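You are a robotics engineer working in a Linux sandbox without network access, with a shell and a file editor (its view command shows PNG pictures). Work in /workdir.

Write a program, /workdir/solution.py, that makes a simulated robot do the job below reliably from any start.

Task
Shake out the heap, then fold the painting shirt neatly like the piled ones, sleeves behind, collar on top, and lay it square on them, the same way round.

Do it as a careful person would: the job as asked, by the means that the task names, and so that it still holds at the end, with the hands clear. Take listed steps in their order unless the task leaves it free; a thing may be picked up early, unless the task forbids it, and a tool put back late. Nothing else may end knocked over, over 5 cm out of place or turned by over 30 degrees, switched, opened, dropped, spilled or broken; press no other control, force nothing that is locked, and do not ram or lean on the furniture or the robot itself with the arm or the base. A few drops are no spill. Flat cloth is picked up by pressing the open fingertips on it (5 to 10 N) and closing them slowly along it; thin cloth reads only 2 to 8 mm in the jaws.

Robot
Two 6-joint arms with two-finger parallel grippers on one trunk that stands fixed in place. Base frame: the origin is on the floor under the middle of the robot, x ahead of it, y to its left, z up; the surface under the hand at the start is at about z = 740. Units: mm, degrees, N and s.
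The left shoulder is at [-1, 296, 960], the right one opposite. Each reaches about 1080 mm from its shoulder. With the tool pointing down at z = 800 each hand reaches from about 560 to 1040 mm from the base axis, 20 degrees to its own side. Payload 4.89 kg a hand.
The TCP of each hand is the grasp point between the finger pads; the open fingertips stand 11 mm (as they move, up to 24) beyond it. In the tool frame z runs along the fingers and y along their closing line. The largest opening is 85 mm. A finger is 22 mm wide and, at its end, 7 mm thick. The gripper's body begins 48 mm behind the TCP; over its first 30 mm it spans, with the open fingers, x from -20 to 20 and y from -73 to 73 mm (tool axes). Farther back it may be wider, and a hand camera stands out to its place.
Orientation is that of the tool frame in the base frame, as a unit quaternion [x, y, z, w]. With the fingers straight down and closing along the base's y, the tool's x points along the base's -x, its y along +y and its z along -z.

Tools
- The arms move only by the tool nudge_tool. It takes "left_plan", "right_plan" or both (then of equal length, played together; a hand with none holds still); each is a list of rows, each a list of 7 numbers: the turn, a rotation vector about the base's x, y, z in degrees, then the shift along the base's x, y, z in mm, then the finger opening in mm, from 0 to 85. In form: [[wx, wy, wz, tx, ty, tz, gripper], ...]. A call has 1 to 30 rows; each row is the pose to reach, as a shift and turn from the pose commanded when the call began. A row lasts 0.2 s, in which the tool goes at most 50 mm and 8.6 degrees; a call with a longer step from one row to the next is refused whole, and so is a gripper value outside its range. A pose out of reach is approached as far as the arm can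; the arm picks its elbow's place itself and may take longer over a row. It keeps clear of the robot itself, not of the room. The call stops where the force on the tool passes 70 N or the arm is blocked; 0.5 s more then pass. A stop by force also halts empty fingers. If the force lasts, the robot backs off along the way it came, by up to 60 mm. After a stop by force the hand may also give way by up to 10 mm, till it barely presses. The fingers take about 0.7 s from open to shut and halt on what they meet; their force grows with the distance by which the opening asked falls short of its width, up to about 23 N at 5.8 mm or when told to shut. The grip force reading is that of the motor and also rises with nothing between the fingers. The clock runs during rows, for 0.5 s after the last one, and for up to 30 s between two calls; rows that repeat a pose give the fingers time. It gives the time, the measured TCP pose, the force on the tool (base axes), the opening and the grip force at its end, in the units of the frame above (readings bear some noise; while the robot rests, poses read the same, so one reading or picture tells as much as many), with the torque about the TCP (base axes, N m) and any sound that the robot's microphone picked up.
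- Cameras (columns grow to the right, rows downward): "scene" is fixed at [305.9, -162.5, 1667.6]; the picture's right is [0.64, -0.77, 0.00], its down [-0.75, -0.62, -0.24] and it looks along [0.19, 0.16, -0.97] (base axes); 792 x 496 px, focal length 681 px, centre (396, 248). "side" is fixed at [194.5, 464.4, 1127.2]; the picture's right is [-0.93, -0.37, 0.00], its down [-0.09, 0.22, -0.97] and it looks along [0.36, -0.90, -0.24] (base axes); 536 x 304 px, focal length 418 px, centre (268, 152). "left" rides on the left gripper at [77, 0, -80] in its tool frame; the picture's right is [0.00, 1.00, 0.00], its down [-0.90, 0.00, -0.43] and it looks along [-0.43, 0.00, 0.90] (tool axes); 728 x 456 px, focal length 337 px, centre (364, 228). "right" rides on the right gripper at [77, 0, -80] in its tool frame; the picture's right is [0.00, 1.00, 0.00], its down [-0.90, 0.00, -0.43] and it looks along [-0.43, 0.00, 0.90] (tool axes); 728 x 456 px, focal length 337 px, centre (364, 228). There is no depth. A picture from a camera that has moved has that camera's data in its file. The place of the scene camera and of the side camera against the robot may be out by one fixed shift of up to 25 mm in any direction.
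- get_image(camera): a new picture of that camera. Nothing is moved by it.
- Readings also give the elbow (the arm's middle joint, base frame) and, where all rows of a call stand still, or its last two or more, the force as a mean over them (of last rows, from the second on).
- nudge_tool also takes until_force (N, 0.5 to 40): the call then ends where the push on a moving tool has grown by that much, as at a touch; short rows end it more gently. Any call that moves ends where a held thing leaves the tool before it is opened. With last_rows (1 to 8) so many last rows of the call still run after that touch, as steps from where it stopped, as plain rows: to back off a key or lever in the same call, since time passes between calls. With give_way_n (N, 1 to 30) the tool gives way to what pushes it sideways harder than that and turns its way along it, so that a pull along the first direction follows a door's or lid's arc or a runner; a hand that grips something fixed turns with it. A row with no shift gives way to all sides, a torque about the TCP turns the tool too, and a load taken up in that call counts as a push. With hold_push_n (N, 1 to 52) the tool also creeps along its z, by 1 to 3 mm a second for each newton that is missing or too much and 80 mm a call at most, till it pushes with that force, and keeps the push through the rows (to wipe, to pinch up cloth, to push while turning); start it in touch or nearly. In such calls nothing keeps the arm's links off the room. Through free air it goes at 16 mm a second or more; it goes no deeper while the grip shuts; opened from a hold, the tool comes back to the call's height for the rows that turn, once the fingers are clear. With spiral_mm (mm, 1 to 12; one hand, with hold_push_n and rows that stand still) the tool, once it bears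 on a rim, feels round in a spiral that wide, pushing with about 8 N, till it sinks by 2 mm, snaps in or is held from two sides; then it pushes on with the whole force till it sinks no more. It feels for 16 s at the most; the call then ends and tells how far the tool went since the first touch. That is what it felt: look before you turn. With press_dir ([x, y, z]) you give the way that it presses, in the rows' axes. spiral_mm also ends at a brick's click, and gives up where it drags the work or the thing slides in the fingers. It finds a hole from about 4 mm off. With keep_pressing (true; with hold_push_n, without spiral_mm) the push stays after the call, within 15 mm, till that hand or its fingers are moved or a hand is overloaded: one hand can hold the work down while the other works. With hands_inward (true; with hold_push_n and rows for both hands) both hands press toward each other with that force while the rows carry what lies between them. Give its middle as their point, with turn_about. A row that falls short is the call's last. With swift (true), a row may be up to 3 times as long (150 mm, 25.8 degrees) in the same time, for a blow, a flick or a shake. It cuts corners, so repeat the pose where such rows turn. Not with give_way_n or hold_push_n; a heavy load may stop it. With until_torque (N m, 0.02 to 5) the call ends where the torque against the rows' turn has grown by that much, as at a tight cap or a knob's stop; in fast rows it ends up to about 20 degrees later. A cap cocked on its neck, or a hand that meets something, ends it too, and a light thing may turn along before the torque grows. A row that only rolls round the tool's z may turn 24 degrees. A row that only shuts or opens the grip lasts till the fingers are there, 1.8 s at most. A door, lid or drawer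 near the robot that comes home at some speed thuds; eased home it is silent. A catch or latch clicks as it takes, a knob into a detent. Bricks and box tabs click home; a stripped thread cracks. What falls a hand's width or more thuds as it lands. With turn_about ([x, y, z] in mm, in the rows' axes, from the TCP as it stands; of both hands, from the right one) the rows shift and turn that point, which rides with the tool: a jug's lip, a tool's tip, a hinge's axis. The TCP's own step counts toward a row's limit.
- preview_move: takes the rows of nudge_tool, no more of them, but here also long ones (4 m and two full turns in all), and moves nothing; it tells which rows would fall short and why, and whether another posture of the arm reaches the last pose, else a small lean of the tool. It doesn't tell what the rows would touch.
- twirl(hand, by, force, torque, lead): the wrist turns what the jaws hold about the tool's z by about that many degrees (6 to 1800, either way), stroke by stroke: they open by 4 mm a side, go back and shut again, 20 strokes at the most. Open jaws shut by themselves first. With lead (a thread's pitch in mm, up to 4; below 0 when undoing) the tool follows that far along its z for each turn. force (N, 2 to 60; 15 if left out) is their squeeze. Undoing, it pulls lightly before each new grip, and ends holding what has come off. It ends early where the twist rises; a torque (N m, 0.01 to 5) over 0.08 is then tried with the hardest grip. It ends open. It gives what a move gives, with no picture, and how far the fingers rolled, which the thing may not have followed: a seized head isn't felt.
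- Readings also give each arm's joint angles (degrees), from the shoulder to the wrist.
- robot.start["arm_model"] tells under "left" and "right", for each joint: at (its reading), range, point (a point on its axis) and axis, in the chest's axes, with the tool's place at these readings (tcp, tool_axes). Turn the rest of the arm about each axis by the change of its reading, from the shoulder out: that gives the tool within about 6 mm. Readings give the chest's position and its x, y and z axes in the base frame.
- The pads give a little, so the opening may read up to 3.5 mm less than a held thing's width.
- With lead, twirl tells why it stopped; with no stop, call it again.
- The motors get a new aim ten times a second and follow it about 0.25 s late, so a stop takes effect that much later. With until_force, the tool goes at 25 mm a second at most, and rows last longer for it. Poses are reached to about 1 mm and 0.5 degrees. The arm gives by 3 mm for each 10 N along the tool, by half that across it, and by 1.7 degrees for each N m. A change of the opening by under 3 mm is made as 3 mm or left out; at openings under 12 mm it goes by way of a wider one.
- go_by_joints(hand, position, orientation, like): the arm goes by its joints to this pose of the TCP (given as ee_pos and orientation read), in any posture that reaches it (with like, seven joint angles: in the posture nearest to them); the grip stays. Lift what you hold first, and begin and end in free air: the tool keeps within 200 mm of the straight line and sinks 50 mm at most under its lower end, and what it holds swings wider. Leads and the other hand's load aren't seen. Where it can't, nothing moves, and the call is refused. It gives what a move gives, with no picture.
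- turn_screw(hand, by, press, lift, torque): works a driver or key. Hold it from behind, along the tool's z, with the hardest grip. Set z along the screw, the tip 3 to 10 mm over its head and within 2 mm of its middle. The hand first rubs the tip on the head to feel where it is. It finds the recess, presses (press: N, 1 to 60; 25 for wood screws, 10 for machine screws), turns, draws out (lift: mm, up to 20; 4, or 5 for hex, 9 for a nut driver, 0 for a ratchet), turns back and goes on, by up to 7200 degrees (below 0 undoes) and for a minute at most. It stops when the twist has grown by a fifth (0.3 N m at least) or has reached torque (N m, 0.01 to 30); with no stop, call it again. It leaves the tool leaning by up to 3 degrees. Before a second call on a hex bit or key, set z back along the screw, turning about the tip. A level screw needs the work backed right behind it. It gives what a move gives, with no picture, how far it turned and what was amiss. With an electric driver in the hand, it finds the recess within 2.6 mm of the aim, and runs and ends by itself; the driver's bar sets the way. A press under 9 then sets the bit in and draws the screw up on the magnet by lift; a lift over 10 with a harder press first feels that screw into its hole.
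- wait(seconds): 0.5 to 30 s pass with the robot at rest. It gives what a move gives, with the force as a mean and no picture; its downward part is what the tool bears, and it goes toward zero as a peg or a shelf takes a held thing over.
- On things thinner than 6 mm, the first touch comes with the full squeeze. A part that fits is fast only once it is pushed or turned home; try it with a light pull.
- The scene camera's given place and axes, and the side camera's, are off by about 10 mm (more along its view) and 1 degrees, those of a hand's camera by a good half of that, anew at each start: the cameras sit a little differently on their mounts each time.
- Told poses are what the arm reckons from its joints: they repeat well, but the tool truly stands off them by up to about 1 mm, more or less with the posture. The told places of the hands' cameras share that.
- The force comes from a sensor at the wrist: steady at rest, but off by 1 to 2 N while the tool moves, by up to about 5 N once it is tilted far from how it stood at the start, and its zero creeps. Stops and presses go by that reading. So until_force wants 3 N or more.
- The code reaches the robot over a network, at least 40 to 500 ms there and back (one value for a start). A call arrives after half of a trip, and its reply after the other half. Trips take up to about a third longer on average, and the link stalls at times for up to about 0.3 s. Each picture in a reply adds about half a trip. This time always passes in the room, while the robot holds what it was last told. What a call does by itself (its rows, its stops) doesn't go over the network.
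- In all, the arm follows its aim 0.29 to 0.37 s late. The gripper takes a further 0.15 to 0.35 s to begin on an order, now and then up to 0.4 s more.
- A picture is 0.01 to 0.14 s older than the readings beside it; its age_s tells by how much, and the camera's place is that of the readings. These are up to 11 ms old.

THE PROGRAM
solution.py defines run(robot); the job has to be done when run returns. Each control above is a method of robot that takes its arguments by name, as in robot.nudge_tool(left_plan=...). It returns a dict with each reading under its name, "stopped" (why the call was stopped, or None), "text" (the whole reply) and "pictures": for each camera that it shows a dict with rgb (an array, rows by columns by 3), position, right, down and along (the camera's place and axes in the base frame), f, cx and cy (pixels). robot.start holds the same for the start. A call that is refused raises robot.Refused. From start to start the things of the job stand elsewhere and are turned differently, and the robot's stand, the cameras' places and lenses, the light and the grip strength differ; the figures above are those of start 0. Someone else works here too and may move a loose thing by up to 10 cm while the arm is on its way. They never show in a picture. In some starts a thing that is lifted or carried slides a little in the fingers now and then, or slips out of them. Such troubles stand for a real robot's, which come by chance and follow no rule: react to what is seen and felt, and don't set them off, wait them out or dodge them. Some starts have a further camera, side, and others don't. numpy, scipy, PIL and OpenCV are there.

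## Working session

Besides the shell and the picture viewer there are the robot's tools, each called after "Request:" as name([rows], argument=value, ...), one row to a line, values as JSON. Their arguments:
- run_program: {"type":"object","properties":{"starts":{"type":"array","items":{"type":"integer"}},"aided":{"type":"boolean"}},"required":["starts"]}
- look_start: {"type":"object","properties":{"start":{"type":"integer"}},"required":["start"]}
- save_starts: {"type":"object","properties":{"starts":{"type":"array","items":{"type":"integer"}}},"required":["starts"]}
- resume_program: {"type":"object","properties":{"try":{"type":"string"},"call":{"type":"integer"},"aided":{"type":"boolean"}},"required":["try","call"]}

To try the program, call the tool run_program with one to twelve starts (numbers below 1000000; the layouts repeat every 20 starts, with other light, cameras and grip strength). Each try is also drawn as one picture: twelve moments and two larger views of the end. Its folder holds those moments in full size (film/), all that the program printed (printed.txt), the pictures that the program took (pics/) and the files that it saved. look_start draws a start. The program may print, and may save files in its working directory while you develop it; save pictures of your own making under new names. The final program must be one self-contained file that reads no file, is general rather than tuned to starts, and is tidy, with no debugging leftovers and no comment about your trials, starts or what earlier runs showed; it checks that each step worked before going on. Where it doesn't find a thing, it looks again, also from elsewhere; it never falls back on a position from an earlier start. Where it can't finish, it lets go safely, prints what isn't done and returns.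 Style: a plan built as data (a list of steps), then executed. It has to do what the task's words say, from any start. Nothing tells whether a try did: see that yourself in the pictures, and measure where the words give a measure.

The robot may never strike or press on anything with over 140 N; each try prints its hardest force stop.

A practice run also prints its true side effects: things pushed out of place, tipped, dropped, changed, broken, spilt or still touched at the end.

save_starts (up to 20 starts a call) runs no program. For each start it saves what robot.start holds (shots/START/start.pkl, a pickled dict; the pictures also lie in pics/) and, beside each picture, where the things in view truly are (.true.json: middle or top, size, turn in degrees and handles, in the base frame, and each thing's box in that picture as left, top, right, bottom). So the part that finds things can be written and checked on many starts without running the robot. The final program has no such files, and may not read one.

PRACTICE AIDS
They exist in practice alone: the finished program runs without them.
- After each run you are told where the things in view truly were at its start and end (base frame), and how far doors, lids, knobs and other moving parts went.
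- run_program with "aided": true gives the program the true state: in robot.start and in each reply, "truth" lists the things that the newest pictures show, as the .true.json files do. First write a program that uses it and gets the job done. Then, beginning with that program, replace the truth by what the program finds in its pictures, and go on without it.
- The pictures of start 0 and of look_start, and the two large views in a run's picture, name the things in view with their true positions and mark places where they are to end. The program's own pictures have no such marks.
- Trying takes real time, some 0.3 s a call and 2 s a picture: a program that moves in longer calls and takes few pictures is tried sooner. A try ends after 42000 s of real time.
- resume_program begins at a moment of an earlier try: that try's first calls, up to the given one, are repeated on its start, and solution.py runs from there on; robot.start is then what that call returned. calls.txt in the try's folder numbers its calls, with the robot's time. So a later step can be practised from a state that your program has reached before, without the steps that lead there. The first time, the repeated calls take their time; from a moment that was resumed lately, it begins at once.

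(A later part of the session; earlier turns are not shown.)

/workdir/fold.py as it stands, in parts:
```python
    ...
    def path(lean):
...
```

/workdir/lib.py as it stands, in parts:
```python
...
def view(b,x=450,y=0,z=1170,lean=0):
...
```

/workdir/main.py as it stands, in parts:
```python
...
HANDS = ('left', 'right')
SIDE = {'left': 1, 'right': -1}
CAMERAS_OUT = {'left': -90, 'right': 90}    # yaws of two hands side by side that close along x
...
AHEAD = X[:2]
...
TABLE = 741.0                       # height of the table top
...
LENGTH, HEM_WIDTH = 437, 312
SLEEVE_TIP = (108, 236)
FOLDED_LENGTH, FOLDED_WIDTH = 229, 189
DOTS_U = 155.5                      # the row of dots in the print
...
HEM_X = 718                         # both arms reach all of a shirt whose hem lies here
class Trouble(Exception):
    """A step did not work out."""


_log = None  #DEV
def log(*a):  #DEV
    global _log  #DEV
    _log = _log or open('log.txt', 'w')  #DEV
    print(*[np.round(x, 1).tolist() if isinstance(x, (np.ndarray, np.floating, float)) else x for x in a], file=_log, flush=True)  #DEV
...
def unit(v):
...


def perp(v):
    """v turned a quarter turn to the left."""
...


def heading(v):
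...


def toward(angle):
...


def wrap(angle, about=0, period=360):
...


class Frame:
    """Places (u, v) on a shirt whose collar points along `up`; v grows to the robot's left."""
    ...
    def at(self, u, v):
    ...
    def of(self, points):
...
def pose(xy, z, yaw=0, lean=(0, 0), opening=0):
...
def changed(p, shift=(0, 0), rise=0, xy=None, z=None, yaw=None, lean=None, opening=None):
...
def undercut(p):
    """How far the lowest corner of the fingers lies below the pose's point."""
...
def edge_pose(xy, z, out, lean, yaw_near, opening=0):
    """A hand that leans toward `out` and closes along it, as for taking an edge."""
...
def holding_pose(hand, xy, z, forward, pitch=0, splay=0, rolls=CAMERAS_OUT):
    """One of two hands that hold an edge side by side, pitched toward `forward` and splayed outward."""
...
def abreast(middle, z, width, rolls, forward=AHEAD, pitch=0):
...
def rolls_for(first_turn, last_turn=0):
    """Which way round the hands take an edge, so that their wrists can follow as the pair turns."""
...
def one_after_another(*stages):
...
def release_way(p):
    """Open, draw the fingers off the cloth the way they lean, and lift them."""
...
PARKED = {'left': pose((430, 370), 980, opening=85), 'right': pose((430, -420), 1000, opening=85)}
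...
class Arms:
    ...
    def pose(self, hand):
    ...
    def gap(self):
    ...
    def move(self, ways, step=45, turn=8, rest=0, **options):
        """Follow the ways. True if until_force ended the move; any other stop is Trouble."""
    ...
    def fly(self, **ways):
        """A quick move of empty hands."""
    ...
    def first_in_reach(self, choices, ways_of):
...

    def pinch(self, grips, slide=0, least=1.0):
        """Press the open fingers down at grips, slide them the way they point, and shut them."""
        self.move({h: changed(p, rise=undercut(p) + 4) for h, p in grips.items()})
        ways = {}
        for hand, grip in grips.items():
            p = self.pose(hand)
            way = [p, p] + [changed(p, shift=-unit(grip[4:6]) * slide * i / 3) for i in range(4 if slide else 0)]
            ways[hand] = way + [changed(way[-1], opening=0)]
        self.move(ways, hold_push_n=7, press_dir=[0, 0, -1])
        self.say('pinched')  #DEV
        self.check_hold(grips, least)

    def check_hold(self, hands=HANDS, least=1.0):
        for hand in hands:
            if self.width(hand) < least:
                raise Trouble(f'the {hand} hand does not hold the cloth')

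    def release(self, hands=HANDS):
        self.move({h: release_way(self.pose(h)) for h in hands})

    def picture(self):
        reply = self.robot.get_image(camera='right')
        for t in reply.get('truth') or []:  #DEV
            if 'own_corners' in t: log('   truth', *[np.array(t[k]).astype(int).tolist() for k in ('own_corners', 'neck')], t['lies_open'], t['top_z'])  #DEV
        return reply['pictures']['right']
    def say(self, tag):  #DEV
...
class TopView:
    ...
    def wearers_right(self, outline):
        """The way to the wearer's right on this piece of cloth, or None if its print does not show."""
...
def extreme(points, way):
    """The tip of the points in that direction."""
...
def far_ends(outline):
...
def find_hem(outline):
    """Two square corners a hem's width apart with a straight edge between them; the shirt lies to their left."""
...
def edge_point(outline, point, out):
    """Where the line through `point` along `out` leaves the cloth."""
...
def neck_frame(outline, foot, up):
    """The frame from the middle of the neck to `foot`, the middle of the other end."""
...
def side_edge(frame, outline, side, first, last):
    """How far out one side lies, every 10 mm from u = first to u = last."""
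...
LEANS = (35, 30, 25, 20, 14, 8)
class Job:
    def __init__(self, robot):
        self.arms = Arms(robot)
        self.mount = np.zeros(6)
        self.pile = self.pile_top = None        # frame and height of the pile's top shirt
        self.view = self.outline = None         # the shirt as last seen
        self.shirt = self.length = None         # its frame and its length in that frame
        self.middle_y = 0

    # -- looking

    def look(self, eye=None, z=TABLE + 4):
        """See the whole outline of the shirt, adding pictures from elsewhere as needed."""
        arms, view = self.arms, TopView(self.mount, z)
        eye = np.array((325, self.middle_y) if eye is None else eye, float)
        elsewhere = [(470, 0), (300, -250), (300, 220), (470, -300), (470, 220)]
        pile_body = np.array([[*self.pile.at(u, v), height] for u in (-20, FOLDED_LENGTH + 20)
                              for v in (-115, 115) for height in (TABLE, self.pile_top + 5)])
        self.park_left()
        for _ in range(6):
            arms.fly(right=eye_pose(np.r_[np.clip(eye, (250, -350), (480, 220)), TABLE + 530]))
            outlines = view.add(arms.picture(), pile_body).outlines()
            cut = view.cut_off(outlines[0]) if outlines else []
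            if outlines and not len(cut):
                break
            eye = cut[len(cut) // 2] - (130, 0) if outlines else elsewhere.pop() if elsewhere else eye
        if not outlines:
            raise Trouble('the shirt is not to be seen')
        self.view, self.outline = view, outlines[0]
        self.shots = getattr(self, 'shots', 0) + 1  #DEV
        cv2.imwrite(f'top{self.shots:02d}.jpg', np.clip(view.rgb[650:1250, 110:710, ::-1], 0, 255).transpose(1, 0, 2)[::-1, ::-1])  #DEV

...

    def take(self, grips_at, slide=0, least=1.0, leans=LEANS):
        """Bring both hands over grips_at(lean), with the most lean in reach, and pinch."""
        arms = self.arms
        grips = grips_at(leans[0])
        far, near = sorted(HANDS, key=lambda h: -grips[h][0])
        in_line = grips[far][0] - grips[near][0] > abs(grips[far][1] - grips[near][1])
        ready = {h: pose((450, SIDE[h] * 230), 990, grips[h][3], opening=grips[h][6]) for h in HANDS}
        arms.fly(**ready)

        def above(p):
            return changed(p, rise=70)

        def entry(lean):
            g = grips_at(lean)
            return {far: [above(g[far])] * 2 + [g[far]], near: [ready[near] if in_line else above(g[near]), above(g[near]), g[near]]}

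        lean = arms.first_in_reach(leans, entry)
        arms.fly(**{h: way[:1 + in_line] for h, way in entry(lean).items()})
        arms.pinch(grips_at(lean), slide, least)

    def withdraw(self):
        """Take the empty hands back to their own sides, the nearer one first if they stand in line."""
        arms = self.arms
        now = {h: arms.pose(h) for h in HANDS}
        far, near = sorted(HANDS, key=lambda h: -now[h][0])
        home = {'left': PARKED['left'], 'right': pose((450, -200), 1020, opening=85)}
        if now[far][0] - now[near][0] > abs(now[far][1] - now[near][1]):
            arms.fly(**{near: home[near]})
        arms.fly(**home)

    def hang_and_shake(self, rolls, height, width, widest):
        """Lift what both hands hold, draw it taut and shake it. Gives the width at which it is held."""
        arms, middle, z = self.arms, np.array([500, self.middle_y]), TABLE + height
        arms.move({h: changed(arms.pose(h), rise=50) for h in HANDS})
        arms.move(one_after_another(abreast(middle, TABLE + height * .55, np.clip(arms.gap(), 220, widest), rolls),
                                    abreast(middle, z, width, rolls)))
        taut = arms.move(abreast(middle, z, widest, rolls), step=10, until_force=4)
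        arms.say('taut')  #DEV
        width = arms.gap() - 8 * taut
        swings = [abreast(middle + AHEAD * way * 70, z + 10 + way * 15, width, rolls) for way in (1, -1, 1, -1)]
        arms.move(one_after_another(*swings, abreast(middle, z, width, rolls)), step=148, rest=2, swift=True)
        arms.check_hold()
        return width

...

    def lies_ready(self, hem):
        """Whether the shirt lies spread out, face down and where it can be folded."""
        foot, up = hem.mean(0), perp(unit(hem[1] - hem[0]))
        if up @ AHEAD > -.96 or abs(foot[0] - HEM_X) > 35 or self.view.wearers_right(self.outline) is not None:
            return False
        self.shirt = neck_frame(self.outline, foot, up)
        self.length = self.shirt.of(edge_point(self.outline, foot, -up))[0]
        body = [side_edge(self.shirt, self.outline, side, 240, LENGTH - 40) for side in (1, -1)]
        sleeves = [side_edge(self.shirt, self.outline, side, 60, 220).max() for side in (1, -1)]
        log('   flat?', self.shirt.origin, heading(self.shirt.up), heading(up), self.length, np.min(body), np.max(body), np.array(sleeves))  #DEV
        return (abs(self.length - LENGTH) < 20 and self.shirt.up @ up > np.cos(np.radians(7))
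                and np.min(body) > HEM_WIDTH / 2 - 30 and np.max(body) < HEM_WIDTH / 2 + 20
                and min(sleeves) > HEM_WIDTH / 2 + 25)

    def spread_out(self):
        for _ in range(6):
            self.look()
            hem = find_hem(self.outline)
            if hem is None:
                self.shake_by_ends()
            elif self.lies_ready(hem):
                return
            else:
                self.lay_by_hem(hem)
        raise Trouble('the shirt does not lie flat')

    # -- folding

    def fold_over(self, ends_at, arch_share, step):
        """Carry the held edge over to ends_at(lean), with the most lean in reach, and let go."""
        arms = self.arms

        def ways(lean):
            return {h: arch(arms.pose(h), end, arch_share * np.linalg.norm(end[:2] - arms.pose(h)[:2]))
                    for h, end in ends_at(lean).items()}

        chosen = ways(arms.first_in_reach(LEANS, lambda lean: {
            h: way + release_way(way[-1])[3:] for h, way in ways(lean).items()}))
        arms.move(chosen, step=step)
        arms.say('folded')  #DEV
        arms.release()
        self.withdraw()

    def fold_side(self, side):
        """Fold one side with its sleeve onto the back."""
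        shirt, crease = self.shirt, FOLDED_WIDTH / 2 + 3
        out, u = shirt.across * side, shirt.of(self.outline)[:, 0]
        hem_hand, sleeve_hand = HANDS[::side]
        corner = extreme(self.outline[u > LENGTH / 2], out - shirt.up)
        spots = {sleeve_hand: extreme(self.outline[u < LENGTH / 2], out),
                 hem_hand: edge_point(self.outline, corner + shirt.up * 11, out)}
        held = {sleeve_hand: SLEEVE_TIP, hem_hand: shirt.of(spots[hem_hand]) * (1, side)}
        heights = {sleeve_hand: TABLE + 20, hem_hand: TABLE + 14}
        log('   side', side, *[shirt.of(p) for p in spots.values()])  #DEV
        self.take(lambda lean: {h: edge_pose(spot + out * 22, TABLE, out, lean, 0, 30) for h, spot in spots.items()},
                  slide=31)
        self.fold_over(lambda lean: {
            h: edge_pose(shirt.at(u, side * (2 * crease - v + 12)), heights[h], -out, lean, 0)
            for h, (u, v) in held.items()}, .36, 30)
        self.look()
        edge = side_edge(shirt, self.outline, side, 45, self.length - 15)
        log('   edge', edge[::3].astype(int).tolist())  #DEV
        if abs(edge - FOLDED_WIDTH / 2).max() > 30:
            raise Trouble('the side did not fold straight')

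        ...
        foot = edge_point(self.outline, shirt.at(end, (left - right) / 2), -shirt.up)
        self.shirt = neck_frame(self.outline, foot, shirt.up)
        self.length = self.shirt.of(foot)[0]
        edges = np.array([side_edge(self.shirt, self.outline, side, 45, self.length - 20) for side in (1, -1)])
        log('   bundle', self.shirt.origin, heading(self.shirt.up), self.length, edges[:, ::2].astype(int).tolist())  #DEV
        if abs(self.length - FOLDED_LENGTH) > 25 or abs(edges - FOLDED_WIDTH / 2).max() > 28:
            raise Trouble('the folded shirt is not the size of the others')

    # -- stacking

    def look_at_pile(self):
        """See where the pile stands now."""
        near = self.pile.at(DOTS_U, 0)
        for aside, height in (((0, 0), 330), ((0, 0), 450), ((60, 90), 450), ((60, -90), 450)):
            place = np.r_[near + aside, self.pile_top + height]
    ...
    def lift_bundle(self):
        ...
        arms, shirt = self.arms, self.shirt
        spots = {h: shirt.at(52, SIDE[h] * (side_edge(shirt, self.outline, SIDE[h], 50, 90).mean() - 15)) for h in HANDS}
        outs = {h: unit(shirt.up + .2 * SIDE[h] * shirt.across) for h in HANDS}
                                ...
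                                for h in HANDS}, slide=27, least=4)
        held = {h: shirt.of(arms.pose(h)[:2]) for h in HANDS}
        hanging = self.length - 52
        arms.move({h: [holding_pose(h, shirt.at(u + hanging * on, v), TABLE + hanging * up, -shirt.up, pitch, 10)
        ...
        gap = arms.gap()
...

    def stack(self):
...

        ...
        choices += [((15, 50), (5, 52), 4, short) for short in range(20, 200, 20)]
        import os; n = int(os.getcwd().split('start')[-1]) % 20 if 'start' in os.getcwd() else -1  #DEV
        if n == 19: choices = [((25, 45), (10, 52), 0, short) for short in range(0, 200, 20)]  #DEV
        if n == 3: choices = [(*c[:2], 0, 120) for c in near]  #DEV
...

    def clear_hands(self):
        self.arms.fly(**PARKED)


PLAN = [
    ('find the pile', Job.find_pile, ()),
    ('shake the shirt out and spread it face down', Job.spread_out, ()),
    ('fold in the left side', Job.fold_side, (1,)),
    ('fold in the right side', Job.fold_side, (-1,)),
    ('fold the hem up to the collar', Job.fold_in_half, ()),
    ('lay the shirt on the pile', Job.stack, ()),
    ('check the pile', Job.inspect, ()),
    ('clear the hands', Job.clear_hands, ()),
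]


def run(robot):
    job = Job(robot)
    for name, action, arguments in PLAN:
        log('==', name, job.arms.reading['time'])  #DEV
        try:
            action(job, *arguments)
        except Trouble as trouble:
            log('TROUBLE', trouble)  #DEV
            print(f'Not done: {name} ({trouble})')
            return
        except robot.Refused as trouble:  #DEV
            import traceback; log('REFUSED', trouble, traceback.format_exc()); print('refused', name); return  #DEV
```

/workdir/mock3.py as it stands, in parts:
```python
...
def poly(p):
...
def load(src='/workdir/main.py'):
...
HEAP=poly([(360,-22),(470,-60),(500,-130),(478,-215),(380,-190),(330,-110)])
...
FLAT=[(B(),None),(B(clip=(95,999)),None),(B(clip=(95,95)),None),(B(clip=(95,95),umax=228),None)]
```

View /workdir/tmp/m.png

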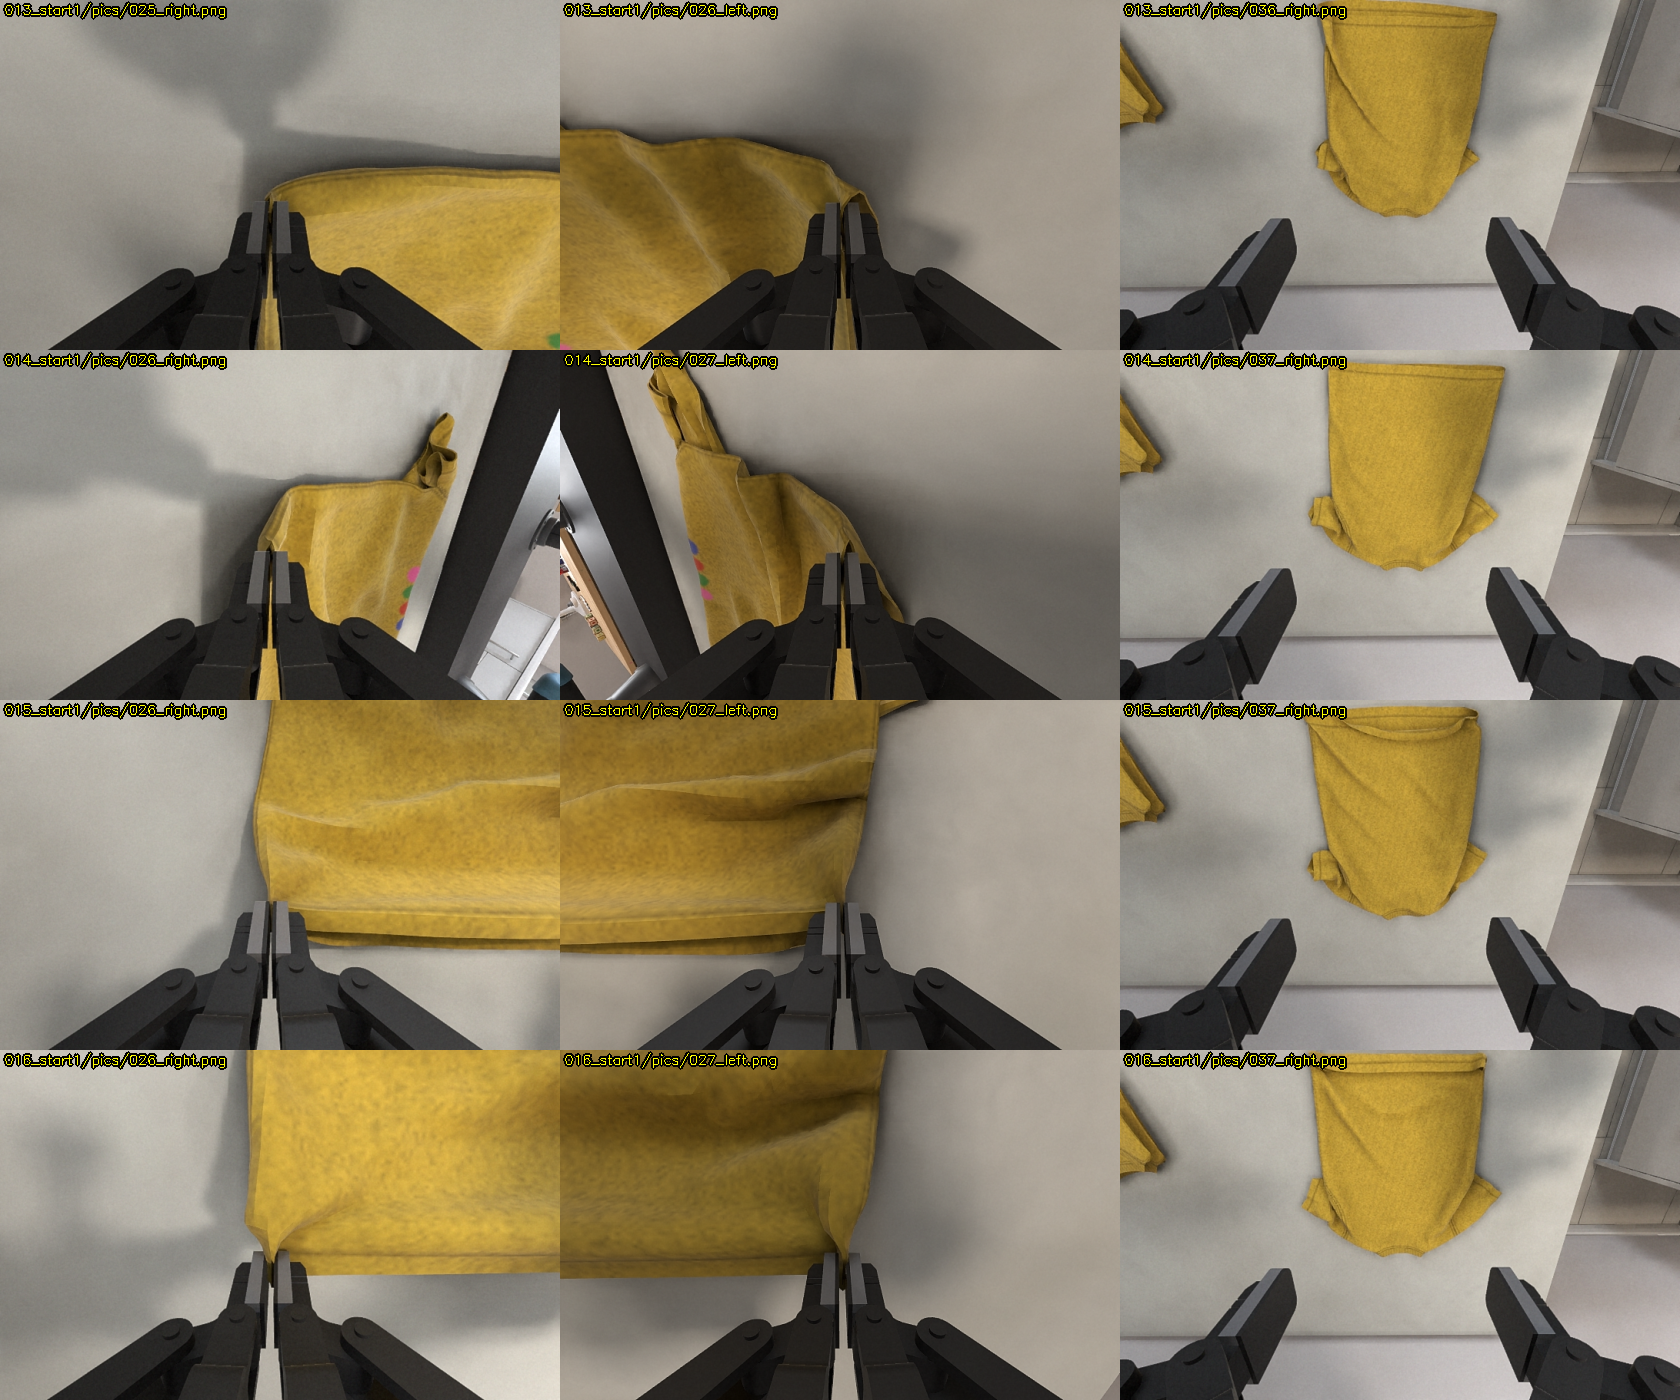

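```bash
cd /workdir && cp main.py main_v1.py && python3 - <<'EOF'
s=open('main.py').read()
def rep(a,b,cnt=1):
    global s
    assert s.count(a)>=1,a
    s=s.replace(a,b) if cnt==0 else s.replace(a,b,cnt)
def between(a,b,new):
    global s
    i=s.index(a); j=s.index(b,i); s=s[:i]+new+s[j:]

rep('''    """A step did not work out."""

''','''    """A step did not work out."""


class Missed(Trouble):
    """The fingers shut without the cloth, which lies as it lay."""

''')
rep("SLEEVE_TIP = (108, 236)\n","")
between("    def pinch(self, grips","    def release(self",'''    def pinch(self, grips, slide=0, least=1.0):
        """Press the open fingers down `slide` mm short of grips, slide them there, and shut them."""
        back = {h: toward(heading(p[4:6])) * slide for h, p in grips.items()}
        self.move({h: [changed(p, back[h], undercut(p) + rise) for rise in (35, 4)] for h, p in grips.items()})
        ways = {}
        for hand in grips:
            way = [changed(self.pose(hand), -back[hand] * share) for share in (0, 0, 0, .33, .67, 1)[:6 if slide else 2]]
            ways[hand] = way + [changed(way[-1], opening=0)]
        self.move(ways, hold_push_n=7, press_dir=[0, 0, -1])
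        self.say('pinched')  #DEV
        if min(map(self.width, grips)) < least:
            raise Missed('the fingers missed the cloth')

    def check_hold(self, least=1.0):
        if min(map(self.width, HANDS)) < least:
            raise Trouble('the cloth slipped out of the fingers')

''')
rep('''        self.middle_y = 0

''','''        self.middle_y = 0
        self.rolls = CAMERAS_OUT                # which way round the hands hold the shirt
        self.misses = 0                         # pinches in a row that missed
        import os; self.n = int(os.getcwd().split('start')[-1]) if 'start' in os.getcwd() else -1  #DEV

''')
between("    def take(self","    def withdraw",'''    def take(self, grips_at, slide=0, least=1.0, leans=LEANS):
        """Bring both hands over grips_at(lean), with the most lean in reach, and pinch."""
        arms = self.arms
        grips = grips_at(leans[0])
        far, near = sorted(HANDS, key=lambda h: -grips[h][0])
        in_line = grips[far][0] - grips[near][0] > abs(grips[far][1] - grips[near][1])
        ready = {h: pose((450, SIDE[h] * 230), 990, grips[h][3], opening=grips[h][6]) for h in HANDS}
        arms.fly(**ready)

        def slide_at(lean):
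            return slide if lean >= 30 else 0       # steeper fingers would jam on the table

        def entry(lean):
            ways = {}
            for hand, grip in grips_at(lean).items():
                short = changed(grip, toward(heading(grip[4:6])) * slide_at(lean))
                above = changed(short, rise=70)
                ways[hand] = [ready[near] if in_line and hand == near else above, above, short]
            return ways

        lean = arms.first_in_reach(leans, entry)
        arms.fly(**{h: way[:1 + in_line] for h, way in entry(lean).items()})
        arms.pinch(grips_at(lean), slide_at(lean), least)
        self.misses = 0

    def take_edge(self, spots, outs, yaws):
        """Take the edge of the cloth at two spots, from outside."""
        inset = 9 + 5 * self.misses
        inset += 4 * (self.n % 3)  #DEV
        self.take(lambda lean: {h: edge_pose(spots[h] - outs[h] * inset, TABLE, outs[h], lean, yaws[h], 30)
                                for h in HANDS}, slide=22 + inset)

    def take_ends(self, ends, last_turn=0):
        """Pinch two ends of the shirt from above; ends[0] is for the left hand."""
        line = unit(ends[0] - ends[1])
        turn, inset = wrap(heading(line) - 90), 14 + 8 * self.misses
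        self.rolls = rolls_for(turn, last_turn)
        log('   ends', *ends, turn)  #DEV
        self.take(lambda lean: {h: pose(end - line * SIDE[h] * inset, TABLE + 2, turn + self.rolls[h], line * SIDE[h] * lean, 36)
                                for h, end in zip(HANDS, ends)}, leans=(12, 6, 0))

''')
between("    def hang_and_shake","    def lies_ready",'''    def hang_and_shake(self, height, width, widest):
        """Lift what both hands hold, draw it taut and shake it. Gives the width at which it is held."""
        arms, rolls, middle, z = self.arms, self.rolls, np.array([500, self.middle_y]), TABLE + height
        arms.move({h: changed(arms.pose(h), rise=50) for h in HANDS})
        arms.move(one_after_another(abreast(middle, TABLE + height * .55, np.clip(arms.gap(), 220, widest), rolls),
                                    abreast(middle, z, width, rolls)))
        taut = arms.move(abreast(middle, z, widest, rolls), step=10, until_force=4)
        arms.say('taut')  #DEV
        width = arms.gap() - 8 * taut
        swings = [abreast(middle + AHEAD * way * 70, z + 10 + way * 15, width, rolls) for way in (1, -1, 1, -1)]
        arms.move(one_after_another(*swings, abreast(middle, z, width, rolls)), step=148, rest=2, swift=True)
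        arms.check_hold()
        return width

    def trail(self, width, start, end, first_pitch, last_pitches):
        """Lay the hanging shirt down: the hands go from start to end, each an (x, z), leaning the way they go."""
        arms, start, end = self.arms, np.array(start, float), np.array(end, float)

        def ways(last_pitch):
            stages = []
            for on, down, turned in ((0, 0, 0), (.14, .11, 0), (.77, .79, .5), (.93, .94, 1), (1, 1, 1)):
                x, z = start + (end - start) * (on, down)
                pitch = np.sign(end[0] - start[0]) * (first_pitch + (last_pitch - first_pitch) * turned)
                stages.append(abreast(np.array([x, self.middle_y]), z, width, self.rolls, AHEAD, pitch))
            return one_after_another(*stages)

        pitch = arms.first_in_reach(last_pitches, lambda pitch: {
            h: way + release_way(way[-1])[3:] for h, way in ways(pitch).items()})
        arms.move(ways(pitch))
        arms.say('laid')  #DEV
        arms.release()
        self.withdraw()

    def shake_by_ends(self, ends):
        """Shake the shirt out by two ends and lay it down; held by its sleeves, it then shows its hem."""
        self.take_ends(ends)
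        width = self.hang_and_shake(365, 360, 520)
        self.trail(width, (685, TABLE + 365), (340, TABLE + 25), 20, (0,))

    def change_hands(self, ends):
        """Turn the shirt a quarter turn by two ends, so that each hand can take the other one. Gives these."""
        arms, middle = self.arms, np.array([520., self.middle_y])
        self.take_ends(ends, last_turn=90)
        turn = wrap(heading(ends[0] - ends[1]) - 90)
        arms.move({h: changed(arms.pose(h), rise=50) for h in HANDS})
        arms.move(one_after_another(*[
            abreast(middle, TABLE + height, 420, self.rolls, toward(turn + (90 - turn) * share))
            for share, height in ((.1, 200), (.4, 260), (.7, 260), (1, 200), (1, 20))]))
        arms.say('turned')  #DEV
        arms.release()
        self.withdraw()
        self.look(middle - (90, 0))
        return [extreme(self.outline, AHEAD * way) for way in (1, -1)]

    def lay_by_hem(self, corners, out):
        """Hang the shirt by its hem and lay it down flat, hem away from the robot."""
        line = unit(corners[0] - corners[1])
        turn = wrap(heading(line) - 90)
        self.rolls = rolls_for(turn)
        self.take_edge({h: edge_point(self.outline, corner - line * SIDE[h] * 12, out) for h, corner in zip(HANDS, corners)},
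                       dict.fromkeys(HANDS, out), {h: turn + self.rolls[h] for h in HANDS})
        width = self.hang_and_shake(LENGTH + 25, HEM_WIDTH - 50, HEM_WIDTH - 20)
        self.trail(width, (HEM_X - LENGTH - 13, TABLE + LENGTH + 25), (HEM_X - 8, TABLE + 10), 0, (38, 33, 28, 22))

''')
between("    def spread_out","    # -- folding",'''    def spread_out(self):
        """Shake the shirt out by its sleeves, then by its hem, till it lies flat and face down.

        To end up the right way round on the pile, it must hang with the wearer's right in the left hand.
        """
        shaken = False
        for _ in range(8):
            self.look()
            hem = find_hem(self.outline)
            if hem is None:
                self.look(self.outline.mean(0) - (60, 0))
                self.shake_by_ends(sorted(far_ends(self.outline), key=lambda p: -p[1]))
                shaken = True
                continue
            if self.lies_ready(hem):
                return
            up, right = perp(unit(hem[1] - hem[0])), self.view.wearers_right(self.outline)
            corners = hem[::-1] if right is None or right @ (hem[1] - hem[0]) > 0 else hem
            line = unit(corners[0] - corners[1])
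            top = self.outline[(self.outline - hem[0]) @ up > 120]
            sleeves = [extreme(top, line * side + .2 * up) for side in (1, -1)]
            log('   handed', right if right is not None else None, heading(line))  #DEV
            if line[1] > .6 and shaken:
                self.lay_by_hem(corners, -up)
                shaken = False
            else:
                self.shake_by_ends(sleeves if line[1] > -.15 else self.change_hands(sleeves[::-1]))
                shaken = True
        raise Trouble('the shirt does not lie flat')

''')
between("    def fold_side","    # -- stacking",'''    def follow(self, open_side=0):
        """Find the frame of the partly folded shirt again; open_side is the one that is not yet folded in."""
        shirt = Frame(self.outline.mean(0), self.shirt.up)
        for _ in range(2):
            end = shirt.of(self.outline)[:, 0].max()
            edges = {side: side_edge(shirt, self.outline, side, end - 60, end - 20).mean() for side in (1, -1)}
            v = open_side * (edges[open_side] - HEM_WIDTH / 2 - 2) if open_side else (edges[1] - edges[-1]) / 2
            foot = edge_point(self.outline, shirt.at(end, v), -shirt.up)
            shirt = neck_frame(self.outline, foot, shirt.up)
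        self.shirt, self.length = shirt, shirt.of(foot)[0]
        log('   frame', shirt.origin, heading(shirt.up), self.length)  #DEV

    def check_size(self, length, sides):
        edges = np.array([side_edge(self.shirt, self.outline, side, 50, self.length - 20) for side in sides])
        log('   edges', edges[:, ::3].astype(int).tolist())  #DEV
        if abs(self.length - length) > 25 or abs(edges - FOLDED_WIDTH / 2).max() > 26:
            raise Trouble('the fold is not straight')

    def fold_side(self, side, open_side):
        """Fold one side with its sleeve onto the back."""
        shirt, crease = self.shirt, FOLDED_WIDTH / 2 + 3
        out, u = shirt.across * side, shirt.of(self.outline)[:, 0]
        hem_hand, sleeve_hand = HANDS[::side]
        corner = extreme(self.outline[u > LENGTH / 2], out - shirt.up)
        sleeve = extreme(self.outline[abs(u - 110) < 12], out)
        spots = {sleeve_hand: sleeve, hem_hand: edge_point(self.outline, corner + shirt.up * 12, out)}
        heights = {sleeve_hand: TABLE + 20, hem_hand: TABLE + 14}
        log('   side', side, *[shirt.of(p) for p in spots.values()])  #DEV
        self.take_edge(spots, dict.fromkeys(HANDS, out), dict.fromkeys(HANDS, 0))
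        held = {h: shirt.of(self.arms.pose(h)[:2]) for h in HANDS}
        self.fold_over(lambda lean: {h: edge_pose(shirt.at(u, side * (2 * crease + 3) - v), heights[h], -out, lean, 0)
                                     for h, (u, v) in held.items()}, .36, 30)
        self.look()
        self.follow(open_side)
        self.check_size(LENGTH, [side] if open_side else [1, -1])

    def fold_in_half(self):
        """Fold the hem up to the shoulders."""
        shirt = self.shirt
        v = {h: SIDE[h] * (side_edge(shirt, self.outline, SIDE[h], self.length - 45, self.length - 15).mean() - 18)
             for h in HANDS}
        self.take_edge({h: edge_point(self.outline, shirt.at(self.length, v[h]), -shirt.up) for h in HANDS},
                       {h: unit(-shirt.up + .2 * SIDE[h] * shirt.across) for h in HANDS}, CAMERAS_OUT)
        inset = {h: self.length - shirt.of(self.arms.pose(h)[:2])[0] for h in HANDS}
        self.fold_over(lambda lean: {h: holding_pose(h, shirt.at(24 + inset[h], v[h]), TABLE + 24, -shirt.up, -lean, 7)
                                     for h in HANDS}, .42, 35)
        self.look(z=TABLE + 9)
        self.follow()
        self.check_size(FOLDED_LENGTH, [1, -1])

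''')
between("        spots = {h: shirt.at(52","        held = {h: shirt.of(arms.pose(h)[:2]) for h in HANDS}\n        hanging",'''        inset = 56 + 8 * self.misses
        spots = {h: shirt.at(inset, SIDE[h] * (side_edge(shirt, self.outline, SIDE[h], 50, 90).mean() - 15)) for h in HANDS}
        outs = {h: unit(shirt.up + .2 * SIDE[h] * shirt.across) for h in HANDS}
        self.rolls = CAMERAS_OUT
        self.take(lambda lean: {h: edge_pose(spots[h], TABLE, outs[h], lean, CAMERAS_OUT[h], 44) for h in HANDS},
                  slide=inset - 25, least=4.5)
''')
rep("hanging = self.length - 52","hanging = self.length - inset")
rep("        import os; n = int(os.getcwd().split('start')[-1]) % 20 if 'start' in os.getcwd() else -1  #DEV\n","        n = self.n % 20  #DEV\n")
between("    def clear_hands","def run(robot)",'''    def clear_hands(self):
        self.arms.fly(**PARKED)

    def let_go(self):
        self.arms.release()
        self.withdraw()


PLAN = [
    ('find the pile', Job.find_pile, ()),
    ('shake the shirt out and spread it face down', Job.spread_out, ()),
    ('fold in the left side', Job.fold_side, (1, -1)),
    ('fold in the right side', Job.fold_side, (-1, 0)),
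    ('fold the hem up to the collar', Job.fold_in_half, ()),
    ('lay the shirt on the pile', Job.stack, ()),
    ('check the pile', Job.inspect, ()),
    ('clear the hands', Job.clear_hands, ()),
]


''')
i=s.index("def run(robot)")
s=s[:i]+'''def run(robot):
    job = Job(robot)
    step = 0
    while step < len(PLAN):
        name, action, arguments = PLAN[step]
        log('==', name, job.arms.reading['time'])  #DEV
        try:
            action(job, *arguments)
            step += 1
        except Missed as trouble:
            log('MISSED')  #DEV
            job.misses += 1
            job.let_go()
            job.look()
            if job.misses > 2:
                print(f'Not done: {name} ({trouble})')
                return
        except Trouble as trouble:
            log('TROUBLE', trouble)  #DEV
            print(f'Not done: {name} ({trouble})')
            return
        except robot.Refused as trouble:  #DEV
            import traceback; log('REFUSED', trouble, traceback.format_exc()); print('refused', name); return  #DEV
'''
rep("np.clip(view.rgb[650:1250, 110:710, ::-1], 0, 255).transpose(1, 0, 2)[::-1, ::-1])","np.clip(view.rgb[650:1250, 110:710, ::-1], 0, 255).astype(np.uint8).transpose(1, 0, 2)[::-1, ::-1])")
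rep("            if 'own_corners' in t: log(","            if 'own_corners' in t and t['top_z'] != 851: log(")
open('main.py','w').write(s)
EOF
cat > t_dry.py <<'EOF'
import sys; sys.path.insert(0,'/workdir')
from mock3 import *
g=load()
TURNED=poly([(300,0),(340,-30),(700,-30),(740,0),(660,60),(640,150),(380,150),(370,60)])
FIRST=poly([(580,150),(580,-150),(380,-150),(350,-275),(325,-220),(325,220),(350,275),(380,150)])
m,J=job(g,int(sys.argv[1]),[(HEAP,None),(HEAP,None),(FIRST,np.array([0,-1.])),(TURNED,None),(FIRST,None)]+FLAT)
J.arms.fly(**g['PARKED'])
for name,a,args in g['PLAN'][1:]:
    if a.__name__=='inspect': continue
    print('==',name,round(m.t)); a(J,*args)
print(m.t)
EOF
python3 t_dry.py 2 2>&1 | cut -c1-250; cut -c1-150 tmp/log.txt | grep -v "^\[" | head -40
```

```text
== shake the shirt out and spread it face down 2
== fold in the left side 111
== fold in the right side 134
== fold the hem up to the collar 156
== lay the shirt on the pile 176
Traceback (most recent call last):
  File "/workdir/t_dry.py", line 10, in <module>
    print('==',name,round(m.t)); a(J,*args)
                                 ~^^^^^^^^^
  File "solution.py", line 847, in stack
    ('shake the shirt out and spread it face down', Job.spread_out, ()),
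                                    ^^^^^^^^^^^^^^^^^^^^^^^^^^^^^^^^^^^^
  File "solution.py", line 245, in first_in_reach
    """Press the open fingers down at grips, slide them the way they point, and shut them."""
    ^^^^^^^^^^^^^^^^^^^^^^^^^^^^^^^^^^^^^^^^^^
Trouble: the cloth is out of reach
   hem None 3.6
   ends [360.9, -22.9] [477.4, -214.0] 31.4
   choice 12
   choice 0
   hem [[578.4, -149.7], [578.9, 149.4]] 0.2
   handed [0.0, -1.0] -90.1
   ends [349.6, 271.8] [349.6, -272.1] -0.0
   choice 12
   ends [737.1, 0.2] [302.9, 0.1] -90.0
   choice 12
   choice 0
   hem [[578.4, -149.7], [578.9, 149.4]] 0.2
   handed None 89.9
   choice 35
   choice 38
   hem [[716.5, -156.7], [716.9, 156.4]] 0.1
   flat? [280.8, 0.1] 180.0 179.9 437.2 155.1 157.1 [223.5, 223.7]
   side 1 [120.0, 222.4] [423.3, 157.1]
   choice 35
   choice 35
   frame [280.7, -2.2] -179.5 437.4
   edges [[96, 96, 96, 96, 95, 95, 95, 95, 94, 94, 94, 94, 93]]
   side -1 [120.0, -221.9] [422.3, -158.2]
   choice 35
   choice 35
   frame [280.5, 0.2] 180.0 437.5
   edges [[94, 94, 94, 94, 94, 94, 94, 94, 94, 94, 94, 94, 94], [95, 95, 95, 95, 95, 95, 95, 95, 95, 95, 95, 95, 95]]
   choice 35
   choice 35
   frame [280.5, 0.2] 179.9 225.5
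   edges [[94, 94, 94, 94, 94, 95], [95, 95, 95, 95, 95, 94]]
   pile [497.9, -449.0] 34.0 775.0
   choice 35
   preview arms meet row 0 short
   preview arms meet row 0 short
   preview arms meet row 0 short
   preview arms meet row 0 short
   preview arms meet row 0 short
   preview arms meet row 0 short
   preview arms meet row 0 short
```

```bash
cd /workdir && sed -i "s/if 'start' in os.getcwd() else -1  #DEV/if 'start' in os.getcwd() else 6  #DEV/" main.py && python3 t_dry.py 2 2>&1 | tail -3 | cut -c1-200 && cp main.py solution.py
```

```text
call 83 stack:850 {'left straight': (14, [261, -505, 1005])}
== clear the hands 209
210.99999999999986
```

Request:
run_program(starts=[0,5,11,16,19,1,9,18,2,3,4,7], aided=true)

```text
start 0: the program ran to its end; ended at 158 s after 97 calls; force stops 0; side effects: shirt is still touched; picture: runs/024_start0/film.png
truly, at the start (base frame, mm): yellow painting shirt middle [467.0, -179.0, 772.0], its own corners (two of the hem, then the upper outer ends) [[546.0, -174.0, 741.0], [474.0, -183.0, 741.0], [418.0, -81.0, 741.0], [522.0, -256.0, 741.0]], the middle of its top edge [383.0, -157.0, 745.0], 20% lying open; folded painting shirt middle [446.0, -648.0, 771.0], turned -104.0 degrees; folded painting shirt middle [456.0, -648.0, 750.0], turned -107.0 degrees
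truly, at the end (base frame, mm): yellow painting shirt middle [489.0, -6.0, 747.0], its own corners (two of the hem, then the upper outer ends) [[713.0, 86.0, 761.0], [703.0, -121.0, 742.0], [411.0, -141.0, 745.0], [414.0, 97.0, 768.0]], the middle of its top edge [292.0, 10.0, 742.0], 78% lying open
Not done: fold in the left side (stopped in row 14 (right hand): the held thing left the tool; the commanded pose is now the measured one)

start 5: the program ran to its end; ended at 268 s after 161 calls; force stops 0; side effects: none; picture: runs/024_start5/film.png
truly, at the start (base frame, mm): yellow painting shirt middle [473.0, -211.0, 772.0], its own corners (two of the hem, then the upper outer ends) [[394.0, -215.0, 741.0], [466.0, -207.0, 741.0], [523.0, -309.0, 741.0], [418.0, -134.0, 741.0]], the middle of its top edge [557.0, -233.0, 745.0], 20% lying open; folded painting shirt middle [466.0, -688.0, 771.0], turned -114.0 degrees; folded painting shirt middle [475.0, -684.0, 750.0], turned -117.0 degrees
truly, at the end (base frame, mm): yellow painting shirt middle [442.0, -684.0, 788.0], its own corners (two of the hem, then the upper outer ends) [[552.0, -648.0, 790.0], [496.0, -768.0, 796.0], [429.0, -721.0, 786.0], [466.0, -661.0, 790.0]], the middle of its top edge [491.0, -714.0, 823.0], 28% lying open; folded painting shirt middle [477.0, -729.0, 771.0], turned -106.0 degrees; folded painting shirt middle [486.0, -728.0, 750.0], turned -108.0 degrees
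Not done: check the pile (the right hand fell short)

start 11: the program ran to its end; ended at 224 s after 131 calls; force stops 0; side effects: none; picture: runs/024_start11/film.png
truly, at the start (base frame, mm): yellow painting shirt middle [423.0, -111.0, 772.0], its own corners (two of the hem, then the upper outer ends) [[344.0, -115.0, 741.0], [416.0, -107.0, 741.0], [472.0, -209.0, 741.0], [368.0, -34.0, 741.0]], the middle of its top edge [507.0, -133.0, 745.0], 20% lying open; folded painting shirt middle [405.0, -538.0, 771.0], turned -121.0 degrees; folded painting shirt middle [413.0, -536.0, 750.0], turned -123.0 degrees
truly, at the end (base frame, mm): yellow painting shirt middle [393.0, -525.0, 794.0], its own corners (two of the hem, then the upper outer ends) [[506.0, -536.0, 791.0], [427.0, -645.0, 797.0], [369.0, -564.0, 798.0], [414.0, -486.0, 787.0]], the middle of its top edge [472.0, -578.0, 803.0], 30% lying open; folded painting shirt middle [405.0, -538.0, 771.0], turned -121.0 degrees; folded painting shirt middle [413.0, -536.0, 750.0], turned -123.0 degrees

start 16: the program ran to its end; ended at 206 s after 127 calls; force stops 0; side effects: shirt is still touched; picture: runs/024_start16/film.png
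truly, at the start (base frame, mm): yellow painting shirt middle [417.0, -129.0, 772.0], its own corners (two of the hem, then the upper outer ends) [[496.0, -125.0, 741.0], [424.0, -133.0, 741.0], [368.0, -31.0, 741.0], [472.0, -206.0, 741.0]], the middle of its top edge [333.0, -107.0, 745.0], 20% lying open; folded painting shirt middle [416.0, -637.0, 771.0], turned -98.0 degrees; folded painting shirt middle [426.0, -640.0, 750.0], turned -101.0 degrees
truly, at the end (base frame, mm): yellow painting shirt middle [438.0, 23.0, 760.0], its own corners (two of the hem, then the upper outer ends) [[410.0, 81.0, 865.0], [402.0, -1.0, 768.0], [415.0, 7.0, 748.0], [388.0, 28.0, 754.0]], the middle of its top edge [292.0, 29.0, 742.0], 36% lying open
Not done: fold the hem up to the collar (stopped in row 17 (right hand): the held thing left the tool; the commanded pose is now the measured one)

start 19: the program ran to its end; ended at 330 s after 157 calls; force stops 0; side effects: none; picture: runs/024_start19/film.png
truly, at the start (base frame, mm): yellow painting shirt middle [417.0, -229.0, 772.0], its own corners (two of the hem, then the upper outer ends) [[496.0, -225.0, 741.0], [424.0, -233.0, 741.0], [368.0, -131.0, 741.0], [472.0, -306.0, 741.0]], the middle of its top edge [333.0, -207.0, 745.0], 20% lying open; folded painting shirt middle [374.0, -635.0, 771.0], turned -118.0 degrees; folded painting shirt middle [382.0, -632.0, 750.0], turned -120.0 degrees
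truly, at the end (base frame, mm): yellow painting shirt middle [356.0, -623.0, 782.0], its own corners (two of the hem, then the upper outer ends) [[473.0, -608.0, 765.0], [411.0, -704.0, 793.0], [333.0, -661.0, 788.0], [372.0, -573.0, 778.0]], the middle of its top edge [445.0, -670.0, 789.0], 27% lying open; folded painting shirt middle [385.0, -689.0, 771.0], turned -113.0 degrees; folded painting shirt middle [394.0, -684.0, 750.0], turned -116.0 degrees

start 1: the program ran to its end; ended at 270 s after 153 calls; force stops 0; side effects: none; picture: runs/024_start1/film.png
truly, at the start (base frame, mm): yellow painting shirt middle [417.0, -129.0, 772.0], its own corners (two of the hem, then the upper outer ends) [[496.0, -124.0, 741.0], [424.0, -133.0, 741.0], [368.0, -31.0, 741.0], [472.0, -206.0, 741.0]], the middle of its top edge [333.0, -107.0, 745.0], 20% lying open; folded painting shirt middle [409.0, -575.0, 771.0], turned -74.0 degrees; folded painting shirt middle [419.0, -563.0, 750.0], turned -77.0 degrees
truly, at the end (base frame, mm): yellow painting shirt middle [384.0, -579.0, 793.0], its own corners (two of the hem, then the upper outer ends) [[458.0, -482.0, 792.0], [495.0, -611.0, 790.0], [391.0, -640.0, 795.0], [369.0, -536.0, 786.0]], the middle of its top edge [484.0, -547.0, 792.0], 31% lying open; folded painting shirt middle [409.0, -575.0, 771.0], turned -74.0 degrees; folded painting shirt middle [419.0, -563.0, 750.0], turned -77.0 degrees

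start 9: the program ran to its end; ended at 319 s after 167 calls; force stops 0; side effects: shirt is still touched; picture: runs/024_start9/film.png
truly, at the start (base frame, mm): yellow painting shirt middle [417.0, -129.0, 772.0], its own corners (two of the hem, then the upper outer ends) [[496.0, -124.0, 741.0], [424.0, -133.0, 741.0], [368.0, -31.0, 741.0], [472.0, -206.0, 741.0]], the middle of its top edge [333.0, -107.0, 745.0], 20% lying open; folded painting shirt middle [329.0, -493.0, 771.0], turned -82.0 degrees; folded painting shirt middle [341.0, -483.0, 750.0], turned -85.0 degrees
truly, at the end (base frame, mm): yellow painting shirt middle [481.0, -5.0, 906.0], its own corners (two of the hem, then the upper outer ends) [[473.0, 74.0, 1010.0], [472.0, -76.0, 1008.0], [481.0, -65.0, 910.0], [484.0, 53.0, 892.0]], the middle of its top edge [468.0, -4.0, 1007.0], 9% lying open
Not done: lay the shirt on the pile (the cloth is out of reach)

start 18: the program ran to its end; ended at 300 s after 154 calls; force stops 0; side effects: none; picture: runs/024_start18/film.png
truly, at the start (base frame, mm): yellow painting shirt middle [417.0, -229.0, 772.0], its own corners (two of the hem, then the upper outer ends) [[496.0, -224.0, 741.0], [424.0, -233.0, 741.0], [368.0, -131.0, 741.0], [472.0, -306.0, 741.0]], the middle of its top edge [333.0, -207.0, 745.0], 20% lying open; folded painting shirt middle [400.0, -629.0, 771.0], turned -80.0 degrees; folded painting shirt middle [411.0, -617.0, 750.0], turned -82.0 degrees
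truly, at the end (base frame, mm): yellow painting shirt middle [380.0, -623.0, 794.0], its own corners (two of the hem, then the upper outer ends) [[483.0, -553.0, 793.0], [466.0, -670.0, 793.0], [381.0, -670.0, 789.0], [371.0, -583.0, 788.0]], the middle of its top edge [477.0, -605.0, 787.0], 29% lying open; folded painting shirt middle [401.0, -629.0, 771.0], turned -80.0 degrees; folded painting shirt middle [412.0, -617.0, 750.0], turned -83.0 degrees

start 2: the program ran to its end; ended at 280 s after 150 calls; force stops 0; side effects: none; picture: runs/024_start2/film.png
truly, at the start (base frame, mm): yellow painting shirt middle [417.0, -129.0, 772.0], its own corners (two of the hem, then the upper outer ends) [[496.0, -125.0, 741.0], [424.0, -133.0, 741.0], [368.0, -31.0, 741.0], [472.0, -206.0, 741.0]], the middle of its top edge [333.0, -107.0, 745.0], 20% lying open; folded painting shirt middle [403.0, -513.0, 771.0], turned -56.0 degrees; folded painting shirt middle [408.0, -508.0, 750.0], turned -59.0 degrees
truly, at the end (base frame, mm): yellow painting shirt middle [388.0, -523.0, 792.0], its own corners (two of the hem, then the upper outer ends) [[440.0, -422.0, 791.0], [505.0, -514.0, 791.0], [421.0, -569.0, 788.0], [407.0, -522.0, 787.0]], the middle of its top edge [472.0, -469.0, 788.0], 32% lying open; folded painting shirt middle [403.0, -513.0, 771.0], turned -56.0 degrees; folded painting shirt middle [408.0, -508.0, 750.0], turned -59.0 degrees

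start 3: the program ran to its end; ended at 232 s after 142 calls; force stops 0; side effects: shirt is still touched; picture: runs/024_start3/film.png
truly, at the start (base frame, mm): yellow painting shirt middle [417.0, -129.0, 772.0], its own corners (two of the hem, then the upper outer ends) [[496.0, -124.0, 741.0], [424.0, -133.0, 741.0], [368.0, -31.0, 741.0], [472.0, -206.0, 741.0]], the middle of its top edge [333.0, -107.0, 745.0], 20% lying open; folded painting shirt middle [382.0, -560.0, 771.0], turned -75.0 degrees; folded painting shirt middle [392.0, -548.0, 750.0], turned -78.0 degrees
truly, at the end (base frame, mm): yellow painting shirt middle [486.0, 2.0, 916.0], its own corners (two of the hem, then the upper outer ends) [[475.0, 69.0, 1007.0], [491.0, -88.0, 994.0], [490.0, -67.0, 929.0], [491.0, 46.0, 908.0]], the middle of its top edge [470.0, 5.0, 1022.0], 9% lying open
Not done: lay the shirt on the pile (the cloth is out of reach)

start 4: the program ran to its end; ended at 282 s after 170 calls; force stops 0; side effects: none; picture: runs/024_start4/film.png
truly, at the start (base frame, mm): yellow painting shirt middle [417.0, -129.0, 772.0], its own corners (two of the hem, then the upper outer ends) [[496.0, -124.0, 741.0], [424.0, -133.0, 741.0], [368.0, -31.0, 741.0], [472.0, -206.0, 741.0]], the middle of its top edge [333.0, -107.0, 745.0], 20% lying open; folded painting shirt middle [355.0, -460.0, 771.0], turned -85.0 degrees; folded painting shirt middle [367.0, -452.0, 750.0], turned -87.0 degrees
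truly, at the end (base frame, mm): yellow painting shirt middle [334.0, -470.0, 795.0], its own corners (two of the hem, then the upper outer ends) [[436.0, -430.0, 794.0], [448.0, -522.0, 803.0], [319.0, -499.0, 795.0], [314.0, -423.0, 786.0]], the middle of its top edge [415.0, -480.0, 799.0], 29% lying open; folded painting shirt middle [357.0, -460.0, 771.0], turned -83.0 degrees; folded painting shirt middle [369.0, -450.0, 750.0], turned -86.0 degrees

start 7: the program ran to its end; ended at 208 s after 123 calls; force stops 0; side effects: none; picture: runs/024_start7/film.png
truly, at the start (base frame, mm): yellow painting shirt middle [423.0, -111.0, 772.0], its own corners (two of the hem, then the upper outer ends) [[344.0, -115.0, 741.0], [416.0, -107.0, 741.0], [472.0, -209.0, 741.0], [368.0, -34.0, 741.0]], the middle of its top edge [507.0, -133.0, 745.0], 20% lying open; folded painting shirt middle [356.0, -473.0, 771.0], turned -92.0 degrees; folded painting shirt middle [366.0, -472.0, 750.0], turned -95.0 degrees
truly, at the end (base frame, mm): yellow painting shirt middle [334.0, -467.0, 793.0], its own corners (two of the hem, then the upper outer ends) [[435.0, -417.0, 797.0], [437.0, -529.0, 793.0], [329.0, -514.0, 786.0], [335.0, -429.0, 787.0]], the middle of its top edge [438.0, -471.0, 796.0], 29% lying open; folded painting shirt middle [360.0, -474.0, 771.0], turned -92.0 degrees; folded painting shirt middle [370.0, -472.0, 750.0], turned -94.0 degrees
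```

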